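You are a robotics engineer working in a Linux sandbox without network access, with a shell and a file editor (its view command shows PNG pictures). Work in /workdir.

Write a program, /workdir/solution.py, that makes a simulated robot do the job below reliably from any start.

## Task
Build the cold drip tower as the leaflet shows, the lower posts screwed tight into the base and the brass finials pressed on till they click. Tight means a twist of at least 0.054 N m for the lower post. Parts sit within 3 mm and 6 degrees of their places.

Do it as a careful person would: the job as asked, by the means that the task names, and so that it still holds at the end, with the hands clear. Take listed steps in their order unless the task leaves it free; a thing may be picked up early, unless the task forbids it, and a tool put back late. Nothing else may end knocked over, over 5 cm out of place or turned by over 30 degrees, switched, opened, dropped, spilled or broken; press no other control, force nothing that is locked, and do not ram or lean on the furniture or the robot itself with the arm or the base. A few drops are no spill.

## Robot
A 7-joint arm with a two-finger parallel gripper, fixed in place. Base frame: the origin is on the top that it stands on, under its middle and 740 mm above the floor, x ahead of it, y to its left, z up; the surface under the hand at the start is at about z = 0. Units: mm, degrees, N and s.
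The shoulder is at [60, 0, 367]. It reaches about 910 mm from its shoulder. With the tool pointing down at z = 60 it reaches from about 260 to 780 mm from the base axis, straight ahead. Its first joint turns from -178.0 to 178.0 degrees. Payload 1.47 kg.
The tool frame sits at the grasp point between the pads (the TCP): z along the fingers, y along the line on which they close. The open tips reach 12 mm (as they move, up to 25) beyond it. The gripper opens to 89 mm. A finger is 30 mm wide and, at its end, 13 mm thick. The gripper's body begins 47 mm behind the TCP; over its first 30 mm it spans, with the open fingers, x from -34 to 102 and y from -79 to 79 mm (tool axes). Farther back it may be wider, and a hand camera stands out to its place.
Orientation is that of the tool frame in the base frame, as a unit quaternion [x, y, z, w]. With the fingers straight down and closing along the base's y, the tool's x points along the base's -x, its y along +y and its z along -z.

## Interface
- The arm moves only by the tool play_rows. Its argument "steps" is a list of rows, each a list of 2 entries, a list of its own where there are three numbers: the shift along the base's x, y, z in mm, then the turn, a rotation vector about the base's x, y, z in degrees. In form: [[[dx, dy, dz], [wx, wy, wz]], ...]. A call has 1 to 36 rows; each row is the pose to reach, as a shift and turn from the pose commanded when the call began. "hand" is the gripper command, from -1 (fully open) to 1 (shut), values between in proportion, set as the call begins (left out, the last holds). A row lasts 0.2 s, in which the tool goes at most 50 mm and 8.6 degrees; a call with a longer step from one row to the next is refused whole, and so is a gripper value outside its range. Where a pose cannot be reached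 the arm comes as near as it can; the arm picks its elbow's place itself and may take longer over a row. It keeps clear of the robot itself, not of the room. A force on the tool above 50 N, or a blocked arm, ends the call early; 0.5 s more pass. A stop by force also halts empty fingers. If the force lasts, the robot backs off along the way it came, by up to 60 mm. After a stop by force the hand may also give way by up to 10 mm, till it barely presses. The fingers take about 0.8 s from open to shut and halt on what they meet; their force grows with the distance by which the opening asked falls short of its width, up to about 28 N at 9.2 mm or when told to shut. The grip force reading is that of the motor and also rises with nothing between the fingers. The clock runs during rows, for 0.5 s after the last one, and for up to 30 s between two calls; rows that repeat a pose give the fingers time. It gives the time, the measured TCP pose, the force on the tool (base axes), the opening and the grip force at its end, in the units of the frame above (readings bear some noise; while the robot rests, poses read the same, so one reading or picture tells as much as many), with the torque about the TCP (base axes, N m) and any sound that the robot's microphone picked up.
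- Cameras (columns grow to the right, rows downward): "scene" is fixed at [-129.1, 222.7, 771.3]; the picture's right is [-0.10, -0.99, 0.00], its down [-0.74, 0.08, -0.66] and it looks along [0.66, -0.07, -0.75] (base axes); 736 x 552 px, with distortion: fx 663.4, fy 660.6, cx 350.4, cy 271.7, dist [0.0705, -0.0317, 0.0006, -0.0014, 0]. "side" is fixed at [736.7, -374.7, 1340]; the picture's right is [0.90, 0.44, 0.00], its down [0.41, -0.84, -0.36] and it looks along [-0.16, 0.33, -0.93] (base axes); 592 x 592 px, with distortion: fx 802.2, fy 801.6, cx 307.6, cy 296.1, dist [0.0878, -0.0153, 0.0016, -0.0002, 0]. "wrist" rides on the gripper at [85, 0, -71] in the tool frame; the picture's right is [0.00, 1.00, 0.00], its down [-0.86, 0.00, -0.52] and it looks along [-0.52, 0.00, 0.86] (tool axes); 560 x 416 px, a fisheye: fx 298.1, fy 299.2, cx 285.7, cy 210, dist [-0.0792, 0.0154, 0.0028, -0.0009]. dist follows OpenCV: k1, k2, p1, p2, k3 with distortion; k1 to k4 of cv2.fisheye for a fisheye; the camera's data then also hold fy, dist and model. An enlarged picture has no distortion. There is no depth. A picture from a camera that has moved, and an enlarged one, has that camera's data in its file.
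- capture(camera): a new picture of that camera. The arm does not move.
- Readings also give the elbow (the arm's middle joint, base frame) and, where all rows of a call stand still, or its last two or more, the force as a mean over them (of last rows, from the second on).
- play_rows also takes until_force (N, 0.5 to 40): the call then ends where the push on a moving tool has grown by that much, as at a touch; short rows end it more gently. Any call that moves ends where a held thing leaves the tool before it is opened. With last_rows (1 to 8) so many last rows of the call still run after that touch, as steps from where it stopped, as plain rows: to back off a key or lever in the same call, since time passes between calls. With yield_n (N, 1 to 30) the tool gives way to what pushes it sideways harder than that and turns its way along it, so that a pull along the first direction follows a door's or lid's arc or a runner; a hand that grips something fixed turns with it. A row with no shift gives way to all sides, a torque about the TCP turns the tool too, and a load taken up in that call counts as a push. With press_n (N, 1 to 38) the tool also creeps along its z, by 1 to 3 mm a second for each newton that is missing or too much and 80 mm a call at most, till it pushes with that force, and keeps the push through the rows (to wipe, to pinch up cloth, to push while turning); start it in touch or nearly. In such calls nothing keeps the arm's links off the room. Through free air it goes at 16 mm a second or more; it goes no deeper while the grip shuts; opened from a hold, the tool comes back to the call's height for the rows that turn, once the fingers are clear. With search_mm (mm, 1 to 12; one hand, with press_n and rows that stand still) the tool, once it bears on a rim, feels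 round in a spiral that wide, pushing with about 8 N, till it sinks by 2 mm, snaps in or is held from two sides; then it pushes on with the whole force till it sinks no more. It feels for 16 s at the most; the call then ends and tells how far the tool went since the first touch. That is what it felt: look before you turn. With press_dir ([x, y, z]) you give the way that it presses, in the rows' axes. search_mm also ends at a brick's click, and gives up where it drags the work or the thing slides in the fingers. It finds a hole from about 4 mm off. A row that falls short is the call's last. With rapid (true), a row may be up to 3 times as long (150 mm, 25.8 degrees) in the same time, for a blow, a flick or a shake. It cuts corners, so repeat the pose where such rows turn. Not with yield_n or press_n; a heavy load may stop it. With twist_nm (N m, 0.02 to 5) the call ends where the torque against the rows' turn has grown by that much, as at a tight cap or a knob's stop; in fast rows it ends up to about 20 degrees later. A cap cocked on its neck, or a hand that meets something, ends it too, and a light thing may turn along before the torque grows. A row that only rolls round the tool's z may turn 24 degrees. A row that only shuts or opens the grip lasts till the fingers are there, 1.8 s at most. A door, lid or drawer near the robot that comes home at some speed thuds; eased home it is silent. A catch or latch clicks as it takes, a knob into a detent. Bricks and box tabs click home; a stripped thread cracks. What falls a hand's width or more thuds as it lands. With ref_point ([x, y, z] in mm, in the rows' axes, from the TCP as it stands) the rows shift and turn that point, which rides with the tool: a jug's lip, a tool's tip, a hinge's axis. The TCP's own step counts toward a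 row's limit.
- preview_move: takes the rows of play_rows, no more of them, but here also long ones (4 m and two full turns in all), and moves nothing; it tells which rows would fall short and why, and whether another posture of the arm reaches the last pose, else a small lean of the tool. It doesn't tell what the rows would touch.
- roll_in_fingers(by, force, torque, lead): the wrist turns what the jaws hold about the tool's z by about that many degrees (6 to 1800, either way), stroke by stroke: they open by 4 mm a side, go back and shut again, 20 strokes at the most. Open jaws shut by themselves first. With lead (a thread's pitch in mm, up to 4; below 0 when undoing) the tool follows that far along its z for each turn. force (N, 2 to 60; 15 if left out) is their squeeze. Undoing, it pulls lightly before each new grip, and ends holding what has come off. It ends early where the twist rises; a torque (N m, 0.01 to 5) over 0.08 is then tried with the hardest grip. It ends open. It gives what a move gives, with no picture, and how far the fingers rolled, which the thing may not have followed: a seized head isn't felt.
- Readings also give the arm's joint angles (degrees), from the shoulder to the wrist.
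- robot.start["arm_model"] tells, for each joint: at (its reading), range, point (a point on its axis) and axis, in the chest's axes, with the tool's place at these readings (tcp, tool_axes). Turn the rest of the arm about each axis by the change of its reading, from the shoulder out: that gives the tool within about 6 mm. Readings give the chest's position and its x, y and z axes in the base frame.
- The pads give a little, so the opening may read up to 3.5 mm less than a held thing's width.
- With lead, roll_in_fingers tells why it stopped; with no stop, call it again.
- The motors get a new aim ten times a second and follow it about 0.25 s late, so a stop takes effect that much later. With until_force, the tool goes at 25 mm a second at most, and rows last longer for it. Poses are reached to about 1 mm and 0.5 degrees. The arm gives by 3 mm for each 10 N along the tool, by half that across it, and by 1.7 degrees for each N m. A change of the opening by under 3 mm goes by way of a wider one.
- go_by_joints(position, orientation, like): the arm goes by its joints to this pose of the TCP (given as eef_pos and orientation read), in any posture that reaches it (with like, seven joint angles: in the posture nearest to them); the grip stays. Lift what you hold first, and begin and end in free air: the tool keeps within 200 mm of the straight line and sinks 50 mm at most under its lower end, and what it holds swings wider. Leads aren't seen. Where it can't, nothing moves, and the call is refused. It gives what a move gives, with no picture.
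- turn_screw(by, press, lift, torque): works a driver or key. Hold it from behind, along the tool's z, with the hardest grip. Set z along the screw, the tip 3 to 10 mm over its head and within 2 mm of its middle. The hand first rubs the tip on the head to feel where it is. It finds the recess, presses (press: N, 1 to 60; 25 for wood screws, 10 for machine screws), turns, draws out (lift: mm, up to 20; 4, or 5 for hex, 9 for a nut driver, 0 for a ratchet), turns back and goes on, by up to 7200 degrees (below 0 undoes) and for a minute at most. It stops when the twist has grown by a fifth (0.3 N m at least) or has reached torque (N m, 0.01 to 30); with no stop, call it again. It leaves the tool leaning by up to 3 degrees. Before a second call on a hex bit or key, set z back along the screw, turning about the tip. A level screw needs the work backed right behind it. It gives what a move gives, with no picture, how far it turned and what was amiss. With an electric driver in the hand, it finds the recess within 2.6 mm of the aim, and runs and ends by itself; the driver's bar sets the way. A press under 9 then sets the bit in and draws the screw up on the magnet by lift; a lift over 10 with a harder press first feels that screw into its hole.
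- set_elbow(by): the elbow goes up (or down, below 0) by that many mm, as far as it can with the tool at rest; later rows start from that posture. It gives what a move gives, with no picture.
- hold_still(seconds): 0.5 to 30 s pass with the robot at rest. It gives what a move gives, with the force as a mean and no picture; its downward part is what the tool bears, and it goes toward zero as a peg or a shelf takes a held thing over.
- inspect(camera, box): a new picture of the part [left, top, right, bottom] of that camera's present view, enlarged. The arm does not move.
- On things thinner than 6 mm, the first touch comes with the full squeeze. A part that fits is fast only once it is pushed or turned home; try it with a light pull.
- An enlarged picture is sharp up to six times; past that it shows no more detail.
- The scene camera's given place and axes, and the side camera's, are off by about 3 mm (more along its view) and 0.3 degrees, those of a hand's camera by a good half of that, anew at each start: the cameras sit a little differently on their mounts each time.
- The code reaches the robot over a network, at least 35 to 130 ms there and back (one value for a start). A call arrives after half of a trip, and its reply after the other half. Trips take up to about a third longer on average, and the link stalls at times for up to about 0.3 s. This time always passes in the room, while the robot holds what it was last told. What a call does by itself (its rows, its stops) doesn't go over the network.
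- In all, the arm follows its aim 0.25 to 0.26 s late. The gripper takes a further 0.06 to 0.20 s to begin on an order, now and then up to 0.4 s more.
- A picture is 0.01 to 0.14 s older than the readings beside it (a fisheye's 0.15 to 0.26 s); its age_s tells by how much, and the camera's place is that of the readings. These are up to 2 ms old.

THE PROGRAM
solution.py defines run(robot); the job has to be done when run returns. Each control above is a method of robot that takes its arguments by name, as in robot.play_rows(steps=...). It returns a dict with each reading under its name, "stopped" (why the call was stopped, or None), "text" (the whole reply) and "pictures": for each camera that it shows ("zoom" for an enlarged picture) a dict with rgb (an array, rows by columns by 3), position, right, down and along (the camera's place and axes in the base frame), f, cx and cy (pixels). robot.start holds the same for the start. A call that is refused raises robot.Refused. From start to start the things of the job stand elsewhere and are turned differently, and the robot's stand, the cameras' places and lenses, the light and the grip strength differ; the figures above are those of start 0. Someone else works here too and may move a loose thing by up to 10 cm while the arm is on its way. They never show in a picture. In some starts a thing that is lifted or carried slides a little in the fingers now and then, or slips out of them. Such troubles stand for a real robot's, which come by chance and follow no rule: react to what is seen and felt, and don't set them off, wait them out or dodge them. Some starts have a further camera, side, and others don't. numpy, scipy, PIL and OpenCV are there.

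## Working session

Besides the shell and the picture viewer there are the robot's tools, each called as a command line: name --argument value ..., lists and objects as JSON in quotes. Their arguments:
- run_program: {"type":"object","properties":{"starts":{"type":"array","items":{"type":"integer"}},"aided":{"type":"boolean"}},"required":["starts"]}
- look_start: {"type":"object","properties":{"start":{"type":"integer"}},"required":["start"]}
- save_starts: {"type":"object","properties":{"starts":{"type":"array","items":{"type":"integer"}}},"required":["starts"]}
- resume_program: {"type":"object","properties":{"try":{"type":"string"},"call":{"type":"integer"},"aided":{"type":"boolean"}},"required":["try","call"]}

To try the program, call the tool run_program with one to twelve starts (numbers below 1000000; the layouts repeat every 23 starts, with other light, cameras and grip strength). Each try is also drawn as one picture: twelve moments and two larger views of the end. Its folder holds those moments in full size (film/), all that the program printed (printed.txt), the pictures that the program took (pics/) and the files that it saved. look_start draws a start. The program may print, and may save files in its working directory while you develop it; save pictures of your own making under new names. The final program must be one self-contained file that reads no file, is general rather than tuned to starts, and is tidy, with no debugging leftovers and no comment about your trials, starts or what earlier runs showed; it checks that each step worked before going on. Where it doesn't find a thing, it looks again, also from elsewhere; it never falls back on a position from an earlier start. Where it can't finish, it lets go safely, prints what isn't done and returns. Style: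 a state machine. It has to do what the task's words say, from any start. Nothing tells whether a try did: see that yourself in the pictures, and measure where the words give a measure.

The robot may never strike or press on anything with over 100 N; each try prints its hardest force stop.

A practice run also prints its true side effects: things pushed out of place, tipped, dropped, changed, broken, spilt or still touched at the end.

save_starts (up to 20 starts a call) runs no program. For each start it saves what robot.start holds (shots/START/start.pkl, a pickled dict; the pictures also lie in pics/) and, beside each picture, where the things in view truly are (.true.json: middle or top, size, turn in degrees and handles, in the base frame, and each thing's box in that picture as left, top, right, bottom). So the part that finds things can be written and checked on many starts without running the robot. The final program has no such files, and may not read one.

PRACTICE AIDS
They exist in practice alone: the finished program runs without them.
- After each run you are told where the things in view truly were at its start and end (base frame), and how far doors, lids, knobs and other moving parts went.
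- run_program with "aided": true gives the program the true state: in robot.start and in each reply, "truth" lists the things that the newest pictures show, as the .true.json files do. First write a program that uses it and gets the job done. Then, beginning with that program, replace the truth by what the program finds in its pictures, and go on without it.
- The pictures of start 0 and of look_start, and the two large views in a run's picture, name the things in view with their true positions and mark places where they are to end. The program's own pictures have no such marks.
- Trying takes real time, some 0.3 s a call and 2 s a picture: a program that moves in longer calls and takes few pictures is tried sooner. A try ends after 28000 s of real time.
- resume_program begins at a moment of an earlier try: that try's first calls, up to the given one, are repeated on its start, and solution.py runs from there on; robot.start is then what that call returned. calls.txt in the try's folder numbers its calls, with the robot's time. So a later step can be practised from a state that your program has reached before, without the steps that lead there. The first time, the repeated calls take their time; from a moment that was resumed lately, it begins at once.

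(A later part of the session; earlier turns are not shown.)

run_program --starts '[21,0,1,2,3,5,7,8,9,10,11,12]' --aided true

```text
start 21: the program ran to its end; ended at 180 s after 117 calls; force stops 0; side effects: none; picture: runs/010_start21/film.png
truly, at the start (base frame, mm): upper post middle [575.0, 193.0, 62.0], turned 0.0 degrees; upper post middle [625.0, 193.0, 62.0], turned 0.0 degrees; upper post middle [675.0, 193.0, 62.0], turned 0.0 degrees; wide holed shelf middle [250.0, 11.0, 30.0], turned 0.0 degrees; narrow holed shelf middle [830.0, 11.0, 30.0], turned 0.0 degrees; small glass carafe middle [361.0, -22.0, 46.0], turned 0.0 degrees; grounds glass middle [330.0, 132.0, 44.0], turned -73.0 degrees; ceramic filter middle [218.0, 235.0, 34.0], turned 120.0 degrees; drip spreader middle [310.0, 241.0, 23.0], turned 97.0 degrees; brass drip valve middle [659.0, -38.0, 35.0], turned 106.0 degrees; water glass middle [638.0, 287.0, 43.0], turned -157.0 degrees; walnut tower lid middle [865.0, 184.0, 27.0], turned -94.0 degrees; lower post middle [405.0, 193.0, 76.0], turned 0.0 degrees; brass finial middle [766.0, 108.0, 24.0], turned -70.0 degrees; lower post middle [455.0, 193.0, 76.0], turned 0.0 degrees; brass finial middle [428.0, 112.0, 24.0], turned -57.0 degrees
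truly, at the end (base frame, mm): upper post middle [575.0, 193.0, 62.0], turned 0.0 degrees; upper post middle [625.0, 193.0, 62.0], turned 0.0 degrees; upper post middle [675.0, 193.0, 62.0], turned 0.0 degrees; wide holed shelf middle [250.0, 11.0, 30.0], turned 0.0 degrees; narrow holed shelf middle [830.0, 11.0, 30.0], turned 0.0 degrees; small glass carafe middle [361.0, -22.0, 46.0], turned 0.0 degrees; grounds glass middle [330.0, 132.0, 44.0], turned -73.0 degrees; ceramic filter middle [218.0, 235.0, 34.0], turned 120.0 degrees; drip spreader middle [310.0, 241.0, 23.0], turned 97.0 degrees; brass drip valve middle [659.0, -38.0, 35.0], turned 106.0 degrees; water glass middle [638.0, 287.0, 43.0], turned -157.0 degrees; walnut tower lid middle [865.0, 184.0, 27.0], turned -94.0 degrees; lower post middle [405.0, 193.0, 76.0], turned 0.0 degrees; brass finial middle [766.0, 108.0, 24.0], turned -70.0 degrees; lower post middle [455.0, 193.0, 76.0], turned 0.0 degrees; brass finial middle [428.0, 112.0, 24.0], turned -57.0 degrees
upper 0 attempt to get argmin of an empty sequen

start 0: the program ran to its end; ended at 15 s after 15 calls; force stops 0; side effects: none; picture: runs/010_start0/film.png
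truly, at the start (base frame, mm): upper post middle [575.0, 193.0, 62.0], turned 0.0 degrees; upper post middle [625.0, 193.0, 62.0], turned 0.0 degrees; upper post middle [675.0, 193.0, 62.0], turned 0.0 degrees; wide holed shelf middle [250.0, 11.0, 30.0], turned 0.0 degrees; narrow holed shelf middle [830.0, 11.0, 30.0], turned 0.0 degrees; small glass carafe middle [376.0, 5.0, 46.0], turned 178.0 degrees; grounds glass middle [390.0, 83.0, 46.0], turned 0.0 degrees; ceramic filter middle [296.0, 122.0, 34.0], turned 108.0 degrees; drip spreader middle [244.0, 205.0, 23.0], turned 118.0 degrees; brass drip valve middle [535.0, 149.0, 35.0], turned -90.0 degrees; water glass middle [649.0, 267.0, 43.0], turned -93.0 degrees; walnut tower lid middle [845.0, 184.0, 27.0], turned 43.0 degrees; lower post middle [405.0, 193.0, 76.0], turned 0.0 degrees; brass finial middle [361.0, 232.0, 24.0], turned 35.0 degrees; lower post middle [455.0, 193.0, 76.0], turned 0.0 degrees; brass finial middle [527.0, 227.0, 24.0], turned 116.0 degrees
truly, at the end (base frame, mm): upper post middle [575.0, 193.0, 62.0], turned 0.0 degrees; upper post middle [625.0, 193.0, 62.0], turned 0.0 degrees; upper post middle [675.0, 193.0, 62.0], turned 0.0 degrees; wide holed shelf middle [250.0, 11.0, 30.0], turned 0.0 degrees; narrow holed shelf middle [830.0, 11.0, 30.0], turned 0.0 degrees; small glass carafe middle [376.0, 5.0, 46.0], turned 178.0 degrees; grounds glass middle [390.0, 83.0, 46.0], turned 0.0 degrees; ceramic filter middle [296.0, 122.0, 34.0], turned 108.0 degrees; drip spreader middle [244.0, 205.0, 23.0], turned 118.0 degrees; brass drip valve middle [535.0, 149.0, 35.0], turned -90.0 degrees; water glass middle [649.0, 267.0, 43.0], turned -93.0 degrees; walnut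 tower lid middle [845.0, 184.0, 27.0], turned 43.0 degrees; lower post middle [405.0, 193.0, 76.0], turned 0.0 degrees; brass finial middle [361.0, 232.0, 24.0], turned 35.0 degrees; lower post middle [455.0, 193.0, 76.0], turned 0.0 degrees; brass finial middle [527.0, 227.0, 24.0], turned 116.0 degrees

start 1: the program ran to its end; ended at 14 s after 15 calls; force stops 0; side effects: none; picture: runs/010_start1/film.png
truly, at the start (base frame, mm): upper post middle [543.0, -270.0, 62.0], turned -45.0 degrees; upper post middle [578.0, -305.0, 62.0], turned -45.0 degrees; upper post middle [614.0, -341.0, 62.0], turned -45.0 degrees; wide holed shelf middle [185.0, -169.0, 30.0], turned -45.0 degrees; narrow holed shelf middle [595.0, -579.0, 30.0], turned -45.0 degrees; small glass carafe middle [239.0, -331.0, 46.0], turned -117.0 degrees; grounds glass middle [379.0, -184.0, 44.0], turned -67.0 degrees; ceramic filter middle [457.0, -92.0, 28.0], turned -134.0 degrees; drip spreader middle [296.0, -59.0, 23.0], turned 180.0 degrees; brass drip valve middle [434.0, -504.0, 35.0], turned -5.0 degrees; water glass middle [568.0, -443.0, 55.0], turned 40.0 degrees; walnut tower lid middle [693.0, -509.0, 27.0], turned 132.0 degrees; lower post middle [423.0, -150.0, 76.0], turned -45.0 degrees; brass finial middle [346.0, -18.0, 24.0], turned 97.0 degrees; lower post middle [458.0, -185.0, 76.0], turned -45.0 degrees; brass finial middle [600.0, -393.0, 24.0], turned 81.0 degrees
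truly, at the end (base frame, mm): upper post middle [543.0, -270.0, 62.0], turned -45.0 degrees; upper post middle [578.0, -305.0, 62.0], turned -45.0 degrees; upper post middle [614.0, -341.0, 62.0], turned -45.0 degrees; wide holed shelf middle [185.0, -169.0, 30.0], turned -45.0 degrees; narrow holed shelf middle [595.0, -579.0, 30.0], turned -45.0 degrees; small glass carafe middle [239.0, -331.0, 46.0], turned -117.0 degrees; grounds glass middle [379.0, -184.0, 44.0], turned -67.0 degrees; ceramic filter middle [457.0, -92.0, 28.0], turned -134.0 degrees; drip spreader middle [296.0, -59.0, 23.0], turned 180.0 degrees; brass drip valve middle [434.0, -504.0, 35.0], turned -5.0 degrees; water glass middle [568.0, -443.0, 55.0], turned 40.0 degrees; walnut tower lid middle [693.0, -509.0, 27.0], turned 132.0 degrees; lower post middle [423.0, -150.0, 76.0], turned -45.0 degrees; brass finial middle [346.0, -18.0, 24.0], turned 97.0 degrees; lower post middle [458.0, -185.0, 76.0], turned -45.0 degrees; brass finial middle [600.0, -393.0, 24.0], turned 81.0 degrees

start 2: the program ran to its end; ended at 15 s after 15 calls; force stops 0; side effects: none; picture: runs/010_start2/film.png
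truly, at the start (base frame, mm): upper post middle [575.0, 193.0, 62.0], turned 0.0 degrees; upper post middle [625.0, 193.0, 62.0], turned 0.0 degrees; upper post middle [675.0, 193.0, 62.0], turned 0.0 degrees; wide holed shelf middle [250.0, 11.0, 30.0], turned 0.0 degrees; narrow holed shelf middle [830.0, 11.0, 30.0], turned 0.0 degrees; small glass carafe middle [398.0, -64.0, 46.0], turned 30.0 degrees; grounds glass middle [397.0, 117.0, 43.0], turned -44.0 degrees; ceramic filter middle [205.0, 231.0, 34.0], turned 102.0 degrees; drip spreader middle [343.0, 224.0, 23.0], turned -59.0 degrees; brass drip valve middle [495.0, 310.0, 23.0], turned -170.0 degrees; water glass middle [679.0, -68.0, 55.0], turned 74.0 degrees; walnut tower lid middle [747.0, 183.0, 27.0], turned -26.0 degrees; lower post middle [405.0, 193.0, 76.0], turned 0.0 degrees; brass finial middle [441.0, 33.0, 24.0], turned 87.0 degrees; lower post middle [455.0, 193.0, 76.0], turned 0.0 degrees; brass finial middle [702.0, 59.0, 24.0], turned -45.0 degrees
truly, at the end (base frame, mm): upper post middle [575.0, 193.0, 62.0], turned 0.0 degrees; upper post middle [625.0, 193.0, 62.0], turned 0.0 degrees; upper post middle [675.0, 193.0, 62.0], turned 0.0 degrees; wide holed shelf middle [250.0, 11.0, 30.0], turned 0.0 degrees; narrow holed shelf middle [830.0, 11.0, 30.0], turned 0.0 degrees; small glass carafe middle [398.0, -64.0, 46.0], turned 30.0 degrees; grounds glass middle [397.0, 117.0, 43.0], turned -44.0 degrees; ceramic filter middle [205.0, 231.0, 34.0], turned 102.0 degrees; drip spreader middle [343.0, 224.0, 23.0], turned -59.0 degrees; brass drip valve middle [495.0, 310.0, 23.0], turned -170.0 degrees; water glass middle [679.0, -68.0, 55.0], turned 74.0 degrees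; walnut tower lid middle [747.0, 183.0, 27.0], turned -26.0 degrees; lower post middle [405.0, 193.0, 76.0], turned 0.0 degrees; brass finial middle [441.0, 33.0, 24.0], turned 87.0 degrees; lower post middle [455.0, 193.0, 76.0], turned 0.0 degrees; brass finial middle [702.0, 59.0, 24.0], turned -45.0 degrees

start 3: the program ran to its end; ended at 16 s after 15 calls; force stops 0; side effects: none; picture: runs/010_start3/film.png
truly, at the start (base frame, mm): upper post middle [575.0, 193.0, 62.0], turned 0.0 degrees; upper post middle [625.0, 193.0, 62.0], turned 0.0 degrees; upper post middle [675.0, 193.0, 62.0], turned 0.0 degrees; wide holed shelf middle [250.0, 11.0, 30.0], turned 0.0 degrees; narrow holed shelf middle [830.0, 11.0, 30.0], turned 0.0 degrees; small glass carafe middle [402.0, -10.0, 46.0], turned 75.0 degrees; grounds glass middle [390.0, 83.0, 46.0], turned 0.0 degrees; ceramic filter middle [251.0, 236.0, 34.0], turned -23.0 degrees; drip spreader middle [301.0, 143.0, 23.0], turned -163.0 degrees; brass drip valve middle [679.0, -67.0, 35.0], turned 166.0 degrees; water glass middle [900.0, 143.0, 55.0], turned 149.0 degrees; walnut tower lid middle [777.0, 150.0, 27.0], turned 165.0 degrees; lower post middle [405.0, 193.0, 76.0], turned 0.0 degrees; brass finial middle [365.0, 264.0, 12.0], turned 122.0 degrees; lower post middle [455.0, 193.0, 76.0], turned 0.0 degrees; brass finial middle [402.0, -99.0, 9.0], turned -18.0 degrees
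truly, at the end (base frame, mm): upper post middle [575.0, 193.0, 62.0], turned 0.0 degrees; upper post middle [625.0, 193.0, 62.0], turned 0.0 degrees; upper post middle [675.0, 193.0, 62.0], turned 0.0 degrees; wide holed shelf middle [250.0, 11.0, 30.0], turned 0.0 degrees; narrow holed shelf middle [830.0, 11.0, 30.0], turned 0.0 degrees; small glass carafe middle [402.0, -10.0, 46.0], turned 75.0 degrees; grounds glass middle [390.0, 83.0, 46.0], turned 0.0 degrees; ceramic filter middle [251.0, 236.0, 34.0], turned -23.0 degrees; drip spreader middle [301.0, 143.0, 23.0], turned -163.0 degrees; brass drip valve middle [679.0, -67.0, 35.0], turned 166.0 degrees; water glass middle [900.0, 143.0, 55.0], turned 149.0 degrees; walnut tower lid middle [777.0, 150.0, 27.0], turned 165.0 degrees; lower post middle [405.0, 193.0, 76.0], turned 0.0 degrees; brass finial middle [365.0, 264.0, 12.0], turned 122.0 degrees; lower post middle [455.0, 193.0, 76.0], turned 0.0 degrees; brass finial middle [402.0, -99.0, 9.0], turned -18.0 degrees

start 5: the program ran to its end; ended at 13 s after 15 calls; force stops 0; side effects: none; picture: runs/010_start5/film.png
truly, at the start (base frame, mm): upper post middle [575.0, 193.0, 62.0], turned 0.0 degrees; upper post middle [625.0, 193.0, 62.0], turned 0.0 degrees; upper post middle [675.0, 193.0, 62.0], turned 0.0 degrees; wide holed shelf middle [250.0, 11.0, 30.0], turned 0.0 degrees; narrow holed shelf middle [830.0, 11.0, 30.0], turned 0.0 degrees; small glass carafe middle [381.0, 24.0, 46.0], turned -151.0 degrees; grounds glass middle [407.0, 136.0, 44.0], turned 101.0 degrees; ceramic filter middle [164.0, 199.0, 34.0], turned -103.0 degrees; drip spreader middle [261.0, 185.0, 23.0], turned -59.0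 degrees; brass drip valve middle [723.0, 155.0, 35.0], turned 77.0 degrees; water glass middle [675.0, 47.0, 55.0], turned -98.0 degrees; walnut tower lid middle [790.0, 138.0, 27.0], turned -178.0 degrees; lower post middle [405.0, 193.0, 76.0], turned 0.0 degrees; brass finial middle [663.0, 129.0, 24.0], turned 16.0 degrees; lower post middle [455.0, 193.0, 76.0], turned 0.0 degrees; brass finial middle [354.0, 230.0, 24.0], turned -106.0 degrees
truly, at the end (base frame, mm): upper post middle [575.0, 193.0, 62.0], turned 0.0 degrees; upper post middle [625.0, 193.0, 62.0], turned 0.0 degrees; upper post middle [675.0, 193.0, 62.0], turned 0.0 degrees; wide holed shelf middle [250.0, 11.0, 30.0], turned 0.0 degrees; narrow holed shelf middle [830.0, 11.0, 30.0], turned 0.0 degrees; small glass carafe middle [381.0, 24.0, 46.0], turned -151.0 degrees; grounds glass middle [407.0, 136.0, 44.0], turned 101.0 degrees; ceramic filter middle [164.0, 199.0, 34.0], turned -103.0 degrees; drip spreader middle [261.0, 185.0, 23.0], turned -59.0 degrees; brass drip valve middle [723.0, 155.0, 35.0], turned 77.0 degrees; water glass middle [675.0, 47.0, 55.0], turned -98.0 degrees; walnut tower lid middle [790.0, 138.0, 27.0], turned -178.0 degrees; lower post middle [405.0, 193.0, 76.0], turned 0.0 degrees; brass finial middle [663.0, 129.0, 24.0], turned 16.0 degrees; lower post middle [455.0, 193.0, 76.0], turned 0.0 degrees; brass finial middle [354.0, 230.0, 24.0], turned -106.0 degrees

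start 7: the program ran to its end; ended at 16 s after 15 calls; force stops 0; side effects: none; picture: runs/010_start7/film.png
truly, at the start (base frame, mm): upper post middle [543.0, -270.0, 62.0], turned -45.0 degrees; upper post middle [578.0, -305.0, 62.0], turned -45.0 degrees; upper post middle [614.0, -341.0, 62.0], turned -45.0 degrees; wide holed shelf middle [185.0, -169.0, 30.0], turned -45.0 degrees; narrow holed shelf middle [595.0, -579.0, 30.0], turned -45.0 degrees; small glass carafe middle [267.0, -284.0, 46.0], turned -45.0 degrees; grounds glass middle [395.0, -194.0, 44.0], turned 124.0 degrees; ceramic filter middle [476.0, -274.0, 34.0], turned -17.0 degrees; drip spreader middle [296.0, -23.0, 23.0], turned 31.0 degrees; brass drip valve middle [652.0, -392.0, 35.0], turned -163.0 degrees; water glass middle [563.0, -389.0, 55.0], turned 46.0 degrees; walnut tower lid middle [714.0, -517.0, 27.0], turned 7.0 degrees; lower post middle [423.0, -150.0, 76.0], turned -45.0 degrees; brass finial middle [324.0, -151.0, 24.0], turned -61.0 degrees; lower post middle [458.0, -185.0, 76.0], turned -45.0 degrees; brass finial middle [204.0, -304.0, 24.0], turned 128.0 degrees
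truly, at the end (base frame, mm): upper post middle [543.0, -270.0, 62.0], turned -45.0 degrees; upper post middle [578.0, -305.0, 62.0], turned -45.0 degrees; upper post middle [614.0, -341.0, 62.0], turned -45.0 degrees; wide holed shelf middle [185.0, -169.0, 30.0], turned -45.0 degrees; narrow holed shelf middle [595.0, -579.0, 30.0], turned -45.0 degrees; small glass carafe middle [267.0, -284.0, 46.0], turned -45.0 degrees; grounds glass middle [395.0, -194.0, 44.0], turned 124.0 degrees; ceramic filter middle [476.0, -274.0, 34.0], turned -17.0 degrees; drip spreader middle [296.0, -23.0, 23.0], turned 31.0 degrees; brass drip valve middle [652.0, -392.0, 35.0], turned -163.0 degrees; water glass middle [563.0, -389.0, 55.0], turned 46.0 degrees; walnut tower lid middle [714.0, -517.0, 27.0], turned 7.0 degrees; lower post middle [423.0, -150.0, 76.0], turned -45.0 degrees; brass finial middle [324.0, -151.0, 24.0], turned -61.0 degrees; lower post middle [458.0, -185.0, 76.0], turned -45.0 degrees; brass finial middle [204.0, -304.0, 24.0], turned 128.0 degrees

start 8: the program ran to its end; ended at 16 s after 15 calls; force stops 0; side effects: none; picture: runs/010_start8/film.png
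truly, at the start (base frame, mm): upper post middle [543.0, -270.0, 62.0], turned -45.0 degrees; upper post middle [578.0, -305.0, 62.0], turned -45.0 degrees; upper post middle [614.0, -341.0, 62.0], turned -45.0 degrees; wide holed shelf middle [185.0, -169.0, 30.0], turned -45.0 degrees; narrow holed shelf middle [595.0, -579.0, 30.0], turned -45.0 degrees; small glass carafe middle [297.0, -245.0, 46.0], turned -74.0 degrees; grounds glass middle [362.0, 48.0, 27.0], turned 76.0 degrees; ceramic filter middle [392.0, -61.0, 34.0], turned -68.0 degrees; drip spreader middle [257.0, -23.0, 23.0], turned 160.0 degrees; brass drip valve middle [639.0, -467.0, 35.0], turned 25.0 degrees; water glass middle [513.0, -426.0, 55.0], turned 53.0 degrees; walnut tower lid middle [706.0, -385.0, 27.0], turned -64.0 degrees; lower post middle [423.0, -150.0, 76.0], turned -45.0 degrees; brass finial middle [574.0, -235.0, 24.0], turned -58.0 degrees; lower post middle [458.0, -185.0, 76.0], turned -45.0 degrees; brass finial middle [501.0, -624.0, 12.0], turned 59.0 degrees
truly, at the end (base frame, mm): upper post middle [543.0, -270.0, 62.0], turned -45.0 degrees; upper post middle [578.0, -305.0, 62.0], turned -45.0 degrees; upper post middle [614.0, -341.0, 62.0], turned -45.0 degrees; wide holed shelf middle [185.0, -169.0, 30.0], turned -45.0 degrees; narrow holed shelf middle [595.0, -579.0, 30.0], turned -45.0 degrees; small glass carafe middle [297.0, -245.0, 46.0], turned -74.0 degrees; grounds glass middle [362.0, 48.0, 27.0], turned 76.0 degrees; ceramic filter middle [392.0, -61.0, 34.0], turned -68.0 degrees; drip spreader middle [257.0, -23.0, 23.0], turned 160.0 degrees; brass drip valve middle [639.0, -467.0, 35.0], turned 25.0 degrees; water glass middle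 [513.0, -426.0, 55.0], turned 53.0 degrees; walnut tower lid middle [706.0, -385.0, 27.0], turned -64.0 degrees; lower post middle [423.0, -150.0, 76.0], turned -45.0 degrees; brass finial middle [574.0, -235.0, 24.0], turned -58.0 degrees; lower post middle [458.0, -185.0, 76.0], turned -45.0 degrees; brass finial middle [501.0, -624.0, 12.0], turned 59.0 degrees

start 9: the program ran to its end; ended at 16 s after 15 calls; force stops 0; side effects: none; picture: runs/010_start9/film.png
truly, at the start (base frame, mm): upper post middle [543.0, -270.0, 62.0], turned -45.0 degrees; upper post middle [578.0, -305.0, 62.0], turned -45.0 degrees; upper post middle [614.0, -341.0, 62.0], turned -45.0 degrees; wide holed shelf middle [185.0, -169.0, 30.0], turned -45.0 degrees; narrow holed shelf middle [595.0, -579.0, 30.0], turned -45.0 degrees; small glass carafe middle [231.0, -303.0, 46.0], turned 172.0 degrees; grounds glass middle [342.0, -149.0, 44.0], turned 121.0 degrees; ceramic filter middle [446.0, -77.0, 28.0], turned -180.0 degrees; drip spreader middle [277.0, -8.0, 23.0], turned -157.0 degrees; brass drip valve middle [483.0, -534.0, 35.0], turned 15.0 degrees; water glass middle [646.0, -262.0, 43.0], turned -143.0 degrees; walnut tower lid middle [731.0, -473.0, 27.0], turned 175.0 degrees; lower post middle [423.0, -150.0, 76.0], turned -45.0 degrees; brass finial middle [516.0, -339.0, 24.0], turned -114.0 degrees; lower post middle [458.0, -185.0, 76.0], turned -45.0 degrees; brass finial middle [656.0, -410.0, 24.0], turned 101.0 degrees
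truly, at the end (base frame, mm): upper post middle [543.0, -270.0, 62.0], turned -45.0 degrees; upper post middle [578.0, -305.0, 62.0], turned -45.0 degrees; upper post middle [614.0, -341.0, 62.0], turned -45.0 degrees; wide holed shelf middle [185.0, -169.0, 30.0], turned -45.0 degrees; narrow holed shelf middle [595.0, -579.0, 30.0], turned -45.0 degrees; small glass carafe middle [231.0, -303.0, 46.0], turned 172.0 degrees; grounds glass middle [342.0, -149.0, 44.0], turned 121.0 degrees; ceramic filter middle [446.0, -77.0, 28.0], turned -180.0 degrees; drip spreader middle [277.0, -8.0, 23.0], turned -157.0 degrees; brass drip valve middle [483.0, -534.0, 35.0], turned 15.0 degrees; water glass middle [646.0, -262.0, 43.0], turned -143.0 degrees; walnut tower lid middle [731.0, -473.0, 27.0], turned 175.0 degrees; lower post middle [423.0, -150.0, 76.0], turned -45.0 degrees; brass finial middle [516.0, -339.0, 24.0], turned -114.0 degrees; lower post middle [458.0, -185.0, 76.0], turned -45.0 degrees; brass finial middle [656.0, -410.0, 24.0], turned 101.0 degrees

start 10: the program ran to its end; ended at 14 s after 15 calls; force stops 0; side effects: none; picture: runs/010_start10/film.png
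truly, at the start (base frame, mm): upper post middle [575.0, 193.0, 62.0], turned 0.0 degrees; upper post middle [625.0, 193.0, 62.0], turned 0.0 degrees; upper post middle [675.0, 193.0, 62.0], turned 0.0 degrees; wide holed shelf middle [250.0, 11.0, 30.0], turned 0.0 degrees; narrow holed shelf middle [830.0, 11.0, 30.0], turned 0.0 degrees; small glass carafe middle [413.0, -48.0, 46.0], turned -179.0 degrees; grounds glass middle [273.0, 134.0, 44.0], turned 68.0 degrees; ceramic filter middle [315.0, 224.0, 34.0], turned -53.0 degrees; drip spreader middle [195.0, 241.0, 23.0], turned 100.0 degrees; brass drip valve middle [525.0, 267.0, 14.0], turned -7.0 degrees; water glass middle [828.0, 202.0, 55.0], turned 170.0 degrees; walnut tower lid middle [630.0, 263.0, 21.0], turned -164.0 degrees; lower post middle [405.0, 193.0, 76.0], turned 0.0 degrees; brass finial middle [655.0, -101.0, 12.0], turned 8.0 degrees; lower post middle [455.0, 193.0, 76.0], turned 0.0 degrees; brass finial middle [832.0, 134.0, 24.0], turned -58.0 degrees
truly, at the end (base frame, mm): upper post middle [575.0, 193.0, 62.0], turned 0.0 degrees; upper post middle [625.0, 193.0, 62.0], turned 0.0 degrees; upper post middle [675.0, 193.0, 62.0], turned 0.0 degrees; wide holed shelf middle [250.0, 11.0, 30.0], turned 0.0 degrees; narrow holed shelf middle [830.0, 11.0, 30.0], turned 0.0 degrees; small glass carafe middle [413.0, -48.0, 46.0], turned -179.0 degrees; grounds glass middle [273.0, 134.0, 44.0], turned 68.0 degrees; ceramic filter middle [315.0, 224.0, 34.0], turned -53.0 degrees; drip spreader middle [195.0, 241.0, 23.0], turned 100.0 degrees; brass drip valve middle [525.0, 267.0, 14.0], turned -7.0 degrees; water glass middle [828.0, 202.0, 55.0], turned 170.0 degrees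; walnut tower lid middle [630.0, 263.0, 21.0], turned -164.0 degrees; lower post middle [405.0, 193.0, 76.0], turned 0.0 degrees; brass finial middle [655.0, -101.0, 12.0], turned 8.0 degrees; lower post middle [455.0, 193.0, 76.0], turned 0.0 degrees; brass finial middle [832.0, 134.0, 24.0], turned -58.0 degrees

start 11: the program ran to its end; ended at 15 s after 15 calls; force stops 0; side effects: none; picture: runs/010_start11/film.png
truly, at the start (base frame, mm): upper post middle [543.0, -270.0, 62.0], turned -45.0 degrees; upper post middle [578.0, -305.0, 62.0], turned -45.0 degrees; upper post middle [614.0, -341.0, 62.0], turned -45.0 degrees; wide holed shelf middle [185.0, -169.0, 30.0], turned -45.0 degrees; narrow holed shelf middle [595.0, -579.0, 30.0], turned -45.0 degrees; small glass carafe middle [221.0, -312.0, 46.0], turned -175.0 degrees; grounds glass middle [322.0, -264.0, 44.0], turned 33.0 degrees; ceramic filter middle [595.0, -227.0, 28.0], turned 109.0 degrees; drip spreader middle [285.0, 21.0, 23.0], turned 74.0 degrees; brass drip valve middle [418.0, -548.0, 23.0], turned -144.0 degrees; water glass middle [593.0, -413.0, 55.0], turned -128.0 degrees; walnut tower lid middle [750.0, -476.0, 27.0], turned -20.0 degrees; lower post middle [423.0, -150.0, 76.0], turned -45.0 degrees; brass finial middle [472.0, -448.0, 24.0], turned -41.0 degrees; lower post middle [458.0, -185.0, 76.0], turned -45.0 degrees; brass finial middle [438.0, -115.0, 24.0], turned -94.0 degrees
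truly, at the end (base frame, mm): upper post middle [543.0, -270.0, 62.0], turned -45.0 degrees; upper post middle [578.0, -305.0, 62.0], turned -45.0 degrees; upper post middle [614.0, -341.0, 62.0], turned -45.0 degrees; wide holed shelf middle [185.0, -169.0, 30.0], turned -45.0 degrees; narrow holed shelf middle [595.0, -579.0, 30.0], turned -45.0 degrees; small glass carafe middle [221.0, -312.0, 46.0], turned -175.0 degrees; grounds glass middle [322.0, -264.0, 44.0], turned 33.0 degrees; ceramic filter middle [595.0, -227.0, 28.0], turned 109.0 degrees; drip spreader middle [285.0, 21.0, 23.0], turned 74.0 degrees; brass drip valve middle [418.0, -548.0, 23.0], turned -144.0 degrees; water glass middle [593.0, -413.0, 55.0], turned -128.0 degrees; walnut tower lid middle [750.0, -476.0, 27.0], turned -20.0 degrees; lower post middle [423.0, -150.0, 76.0], turned -45.0 degrees; brass finial middle [472.0, -448.0, 24.0], turned -41.0 degrees; lower post middle [458.0, -185.0, 76.0], turned -45.0 degrees; brass finial middle [438.0, -115.0, 24.0], turned -94.0 degrees

start 12: the program ran to its end; ended at 14 s after 15 calls; force stops 0; side effects: none; picture: runs/010_start12/film.png
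truly, at the start (base frame, mm): upper post middle [575.0, 193.0, 62.0], turned 0.0 degrees; upper post middle [625.0, 193.0, 62.0], turned 0.0 degrees; upper post middle [675.0, 193.0, 62.0], turned 0.0 degrees; wide holed shelf middle [250.0, 11.0, 30.0], turned 0.0 degrees; narrow holed shelf middle [830.0, 11.0, 30.0], turned 0.0 degrees; small glass carafe middle [418.0, -21.0, 46.0], turned -94.0 degrees; grounds glass middle [614.0, 302.0, 27.0], turned 9.0 degrees; ceramic filter middle [200.0, 142.0, 34.0], turned -97.0 degrees; drip spreader middle [289.0, 242.0, 23.0], turned -5.0 degrees; brass drip valve middle [698.0, -93.0, 23.0], turned -83.0 degrees; water glass middle [666.0, 138.0, 55.0], turned -167.0 degrees; walnut tower lid middle [774.0, 141.0, 27.0], turned -106.0 degrees; lower post middle [405.0, 193.0, 76.0], turned 0.0 degrees; brass finial middle [346.0, 129.0, 24.0], turned -142.0 degrees; lower post middle [455.0, 193.0, 76.0], turned 0.0 degrees; brass finial middle [409.0, 48.0, 24.0], turned 43.0 degrees
truly, at the end (base frame, mm): upper post middle [575.0, 193.0, 62.0], turned 0.0 degrees; upper post middle [625.0, 193.0, 62.0], turned 0.0 degrees; upper post middle [675.0, 193.0, 62.0], turned 0.0 degrees; wide holed shelf middle [250.0, 11.0, 30.0], turned 0.0 degrees; narrow holed shelf middle [830.0, 11.0, 30.0], turned 0.0 degrees; small glass carafe middle [418.0, -21.0, 46.0], turned -94.0 degrees; grounds glass middle [614.0, 302.0, 27.0], turned 9.0 degrees; ceramic filter middle [200.0, 142.0, 34.0], turned -97.0 degrees; drip spreader middle [289.0, 242.0, 23.0], turned -5.0 degrees; brass drip valve middle [698.0, -93.0, 23.0], turned -83.0 degrees; water glass middle [666.0, 138.0, 55.0], turned -167.0 degrees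; walnut tower lid middle [774.0, 141.0, 27.0], turned -106.0 degrees; lower post middle [405.0, 193.0, 76.0], turned 0.0 degrees; brass finial middle [346.0, 129.0, 24.0], turned -142.0 degrees; lower post middle [455.0, 193.0, 76.0], turned 0.0 degrees; brass finial middle [409.0, 48.0, 24.0], turned 43.0 degrees
```

```bash
cd /workdir; ls -l --time-style=full-iso runs/010*/first.png | cut -c44-; tr '\n' ' ' < tmp/ps.log
```

```text
09:51:18.421948175 +0000 runs/010_start0/first.png
09:52:14.869950541 +0000 runs/010_start1/first.png
09:51:18.125948162 +0000 runs/010_start10/first.png
09:52:17.238281894 +0000 runs/010_start11/first.png
09:52:17.329950644 +0000 runs/010_start12/first.png
09:51:46.257949341 +0000 runs/010_start2/first.png
09:51:18.409948174 +0000 runs/010_start21/first.png
09:52:17.317950643 +0000 runs/010_start3/first.png
09:51:18.325948171 +0000 runs/010_start5/first.png
09:51:44.925949286 +0000 runs/010_start7/first.png
09:51:45.085949292 +0000 runs/010_start8/first.png
09:51:44.545949270 +0000 runs/010_start9/first.png
1 1 1 1 4 13 13 13 13 13 25 25 16 16 16 16 28 28 16 16 16 16 16 4 4 4 4 4 4 4 4 4 4 4 4 4 4 4 4 4 4 4 4 4 4 4 4 4 4 4 4 4 4 4 1 1 1 
```

```bash
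cd /workdir; ls; ls dev runs; cat dev/xlib.py; cat dev/kin0.py
```

```text
dev
pics
runs
shots
solution.py
start0
tmp
dev:
e1.py
e2.py
e3.py
e4.py
geo.py
kin.py
kin0.py
mont.py
x2.py
xlib.py

runs:
003_start11
004_start2
005_start21
006_start21
007_start21
008_start21
009_start17
009_start20
009_start4
009_start6
010_start0
010_start1
010_start10
010_start11
010_start12
010_start2
010_start21
010_start3
010_start5
010_start7
010_start8
010_start9
import numpy as np, cv2, time, pickle
from scipy.spatial.transform import Rotation as Rot
np.set_printoptions(precision=2,suppress=True,linewidth=150)
def unit(v):
    v=np.asarray(v,float); return v/np.linalg.norm(v)
CAMP=np.array([85.,0,-71]); CAMA=unit([-0.5161,0,0.8565])
def toolR(yaw,tilt=0,roll=0):
    # tool x toward yaw, z down; tilt>0: z leans toward yaw
    return (Rot.from_euler('z',yaw,degrees=True)*Rot.from_euler('y',-tilt,degrees=True)*Rot.from_euler('x',180,degrees=True)*Rot.from_euler('z',roll,degrees=True)).as_matrix()
class X:
    def __init__(s,robot):
        s.r=robot; s.last=robot.start; s.hand=None; s.log=[]
    @property
    def p(s): return np.array(s.last['eef_pos'])
    @property
    def R(s): return Rot.from_quat(s.last['orientation']).as_matrix()
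    def call(s,name,**k):
        t=time.time()
        r=getattr(s.r,name)(**k)
        if 'eef_pos' in r: s.last=r
        s.dt=time.time()-t
        return r
    def show(s,tag=''):
        l=s.last
        print(tag,'t',l['time_s'],'p',l['eef_pos'],'F',l['ft_force'],'T',l['torque'],'op',l['opening'],l['gripper_force'],'q',l['joint angles'],'stop',l['stopped'],'real %.1f'%s.dt)
    def move(s,p=None,R=None,step=40,rstep=8,pad=0,**k):
        p=s.p if p is None else np.array(p,float); R=s.R if R is None else R
        while True:
            d=p-s.p; w=Rot.from_matrix(R@s.R.T).as_rotvec(degrees=True)
            n=max(1,int(np.ceil(max(np.linalg.norm(d)/step,np.linalg.norm(w)/rstep))))
            m=min(n,36-pad)
            rows=[[list(d*i/n),list(w*i/n)] for i in range(1,m+1)]
            r=s.call('play_rows',steps=rows+[rows[-1]]*pad,**k)
            if m==n or r['stopped']: return r
    def joints(s,p,R,like=None):
        k={} if like is None else {'like':list(like)}
        return s.call('go_by_joints',position=list(map(float,p)),orientation=list(Rot.from_matrix(R).as_quat()),**k)
    def grip(s,h,n=5):
        return s.call('play_rows',steps=[[[0,0,0],[0,0,0]]]*n,hand=h)
    def save(s,name,p,r=None):
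        cv2.imwrite(name+'.png',p['rgb'][...,::-1])
        pickle.dump(dict(pic=p,state={k:v for k,v in s.last.items() if k!='pictures'},truth=(r or {}).get('truth')),open(name+'.pkl','wb'))
    def cap(s,name,cam='wrist'):
        r=s.call('capture',camera=cam); p=r['pictures'][cam]; s.save(name,p,r); return p
    def zoom(s,name,box,cam='wrist'):
        r=s.call('inspect',camera=cam,box=[int(round(b)) for b in box]); p=r['pictures']['zoom']; s.save(name,p,r); return p
    def campose(s,target,dist,yaw,tilt):
        R=toolR(yaw,tilt); return np.array(target)-dist*R@CAMA-R@CAMP,R
    def zoomat(s,name,P,half,cam='wrist'):
        if cam=='wrist':
            R=s.R; c=dict(s.r.start['pictures']['wrist']); c['position']=s.p+R@CAMP; c['along']=R@CAMA; c['right']=R[:,1]; c['down']=np.cross(c['along'],c['right'])
        else: c=s.r.start['pictures'][cam]
        uv=project(c,np.array([P],float))[0]; h=half*c['f']/np.linalg.norm(np.array(P)-c['position'])
        H,W=c['rgb'].shape[:2]
        return s.zoom(name,[max(0,uv[0]-h*W/H),max(0,uv[1]-h),min(W,uv[0]+h*W/H),min(H,uv[1]+h)],cam)
def project(c,P):
    Q=(np.asarray(P,float)-c['position'])@np.array([c['right'],c['down'],c['along']]).T
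    x,y=Q[...,0]/Q[...,2],Q[...,1]/Q[...,2]
    m=c.get('model')
    if m=='fisheye':
        r=np.hypot(Q[...,0],Q[...,1])+1e-12; t=np.arctan2(r,Q[...,2]); k=c['dist']
        td=t*(1+k[0]*t**2+k[1]*t**4+k[2]*t**6+k[3]*t**8); x,y=Q[...,0]/r*td,Q[...,1]/r*td
    elif m=='radial':
        k1,k2,p1,p2,k3=c['dist']; r2=x*x+y*y; g=1+k1*r2+k2*r2**2+k3*r2**3
        x,y=x*g+2*p1*x*y+p2*(r2+2*x*x),y*g+p1*(r2+2*y*y)+2*p2*x*y
    return np.stack([c['f']*x+c['cx'],c.get('fy',c['f'])*y+c['cy']],-1)
import numpy as np
from scipy.spatial.transform import Rotation as Rot
SH=np.array([60.,0,367])
UP=(52.5,293.); FO=(-77.5,342.5); HA=(76.,246.8)
QLO=np.array([-175,-116,-175,-3,-175,-95,-175.]); QHI=np.array([175,118,175,181,175,178,175.])
def rz(a): return Rot.from_euler('z',a,degrees=True).as_matrix()
def ry(a): return Rot.from_euler('y',a,degrees=True).as_matrix()
def fk(q):
    R3=rz(q[0])@ry(q[1])@rz(q[2]); E=SH+R3@[UP[0],0,UP[1]]
    R4=R3@ry(q[3]); W=E+R4@[FO[0],0,FO[1]]
    R6=R4@rz(q[4])@ry(q[5]); p=W+R6@[-HA[0],0,HA[1]]
    return p,R6@rz(q[6]+180),E,W
def postures(p,R,step=2.):
    q7=np.repeat(np.radians(np.arange(-170,170.1,step)),2); sg=np.tile([1,-1],len(q7)//2)
    z=R[:,2]; u=np.cos(q7)[:,None]*R[:,0]-np.sin(q7)[:,None]*R[:,1]
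    W=p-HA[1]*z-HA[0]*u; d=np.linalg.norm(W-SH,axis=1); n=(W-SH)/d[:,None]
    a,b=np.hypot(*UP),np.hypot(*FO); ta,tb=np.arctan2(*UP),np.arctan2(*FO)
    with np.errstate(invalid='ignore'):
        bend=np.arccos((d*d-a*a-b*b)/(2*a*b)); q4=bend+ta-tb
        gam=np.arccos((d*d+b*b-a*a)/(2*d*b))-tb
        A,B=n@z,np.sum(n*u,1)
        q6=np.arctan2(B,A)+sg*np.arccos(np.cos(gam)/np.hypot(A,B))
    q6=(q6+np.pi/2+.5)%(2*np.pi)-np.pi/2-.5
    f=np.cos(q6)[:,None]*z+np.sin(q6)[:,None]*u
    y4=np.cross(n,f)/np.sin(gam)[:,None]; x4=np.cross(y4,f)
    E=W-FO[0]*x4-FO[1]*f
    z3=np.cos(q4)[:,None]*f-np.sin(q4)[:,None]*x4
    a6=np.cross(u,z); q5=np.arctan2(-np.sum(a6*x4,1),np.sum(a6*y4,1))
    s=np.where(np.sum(np.cross([0,0,1.],z3)*y4,1)>=0,1,-1)
    q2=s*np.arccos(np.clip(z3[:,2],-1,1)); q1=np.arctan2(s*z3[:,1],s*z3[:,0])
    y2=np.stack([-np.sin(q1),np.cos(q1),0*q1],1); x2=np.cross(y2,z3)
    q3=np.arctan2(-np.sum(y4*x2,1),np.sum(y4*y2,1))
    Q=np.degrees(np.stack([q1,q2,q3,q4,q5,q6,q7],1))
    ok=np.all((Q>QLO+3)&(Q<QHI-3),1)
    return Q[ok],E[ok],W[ok]
```

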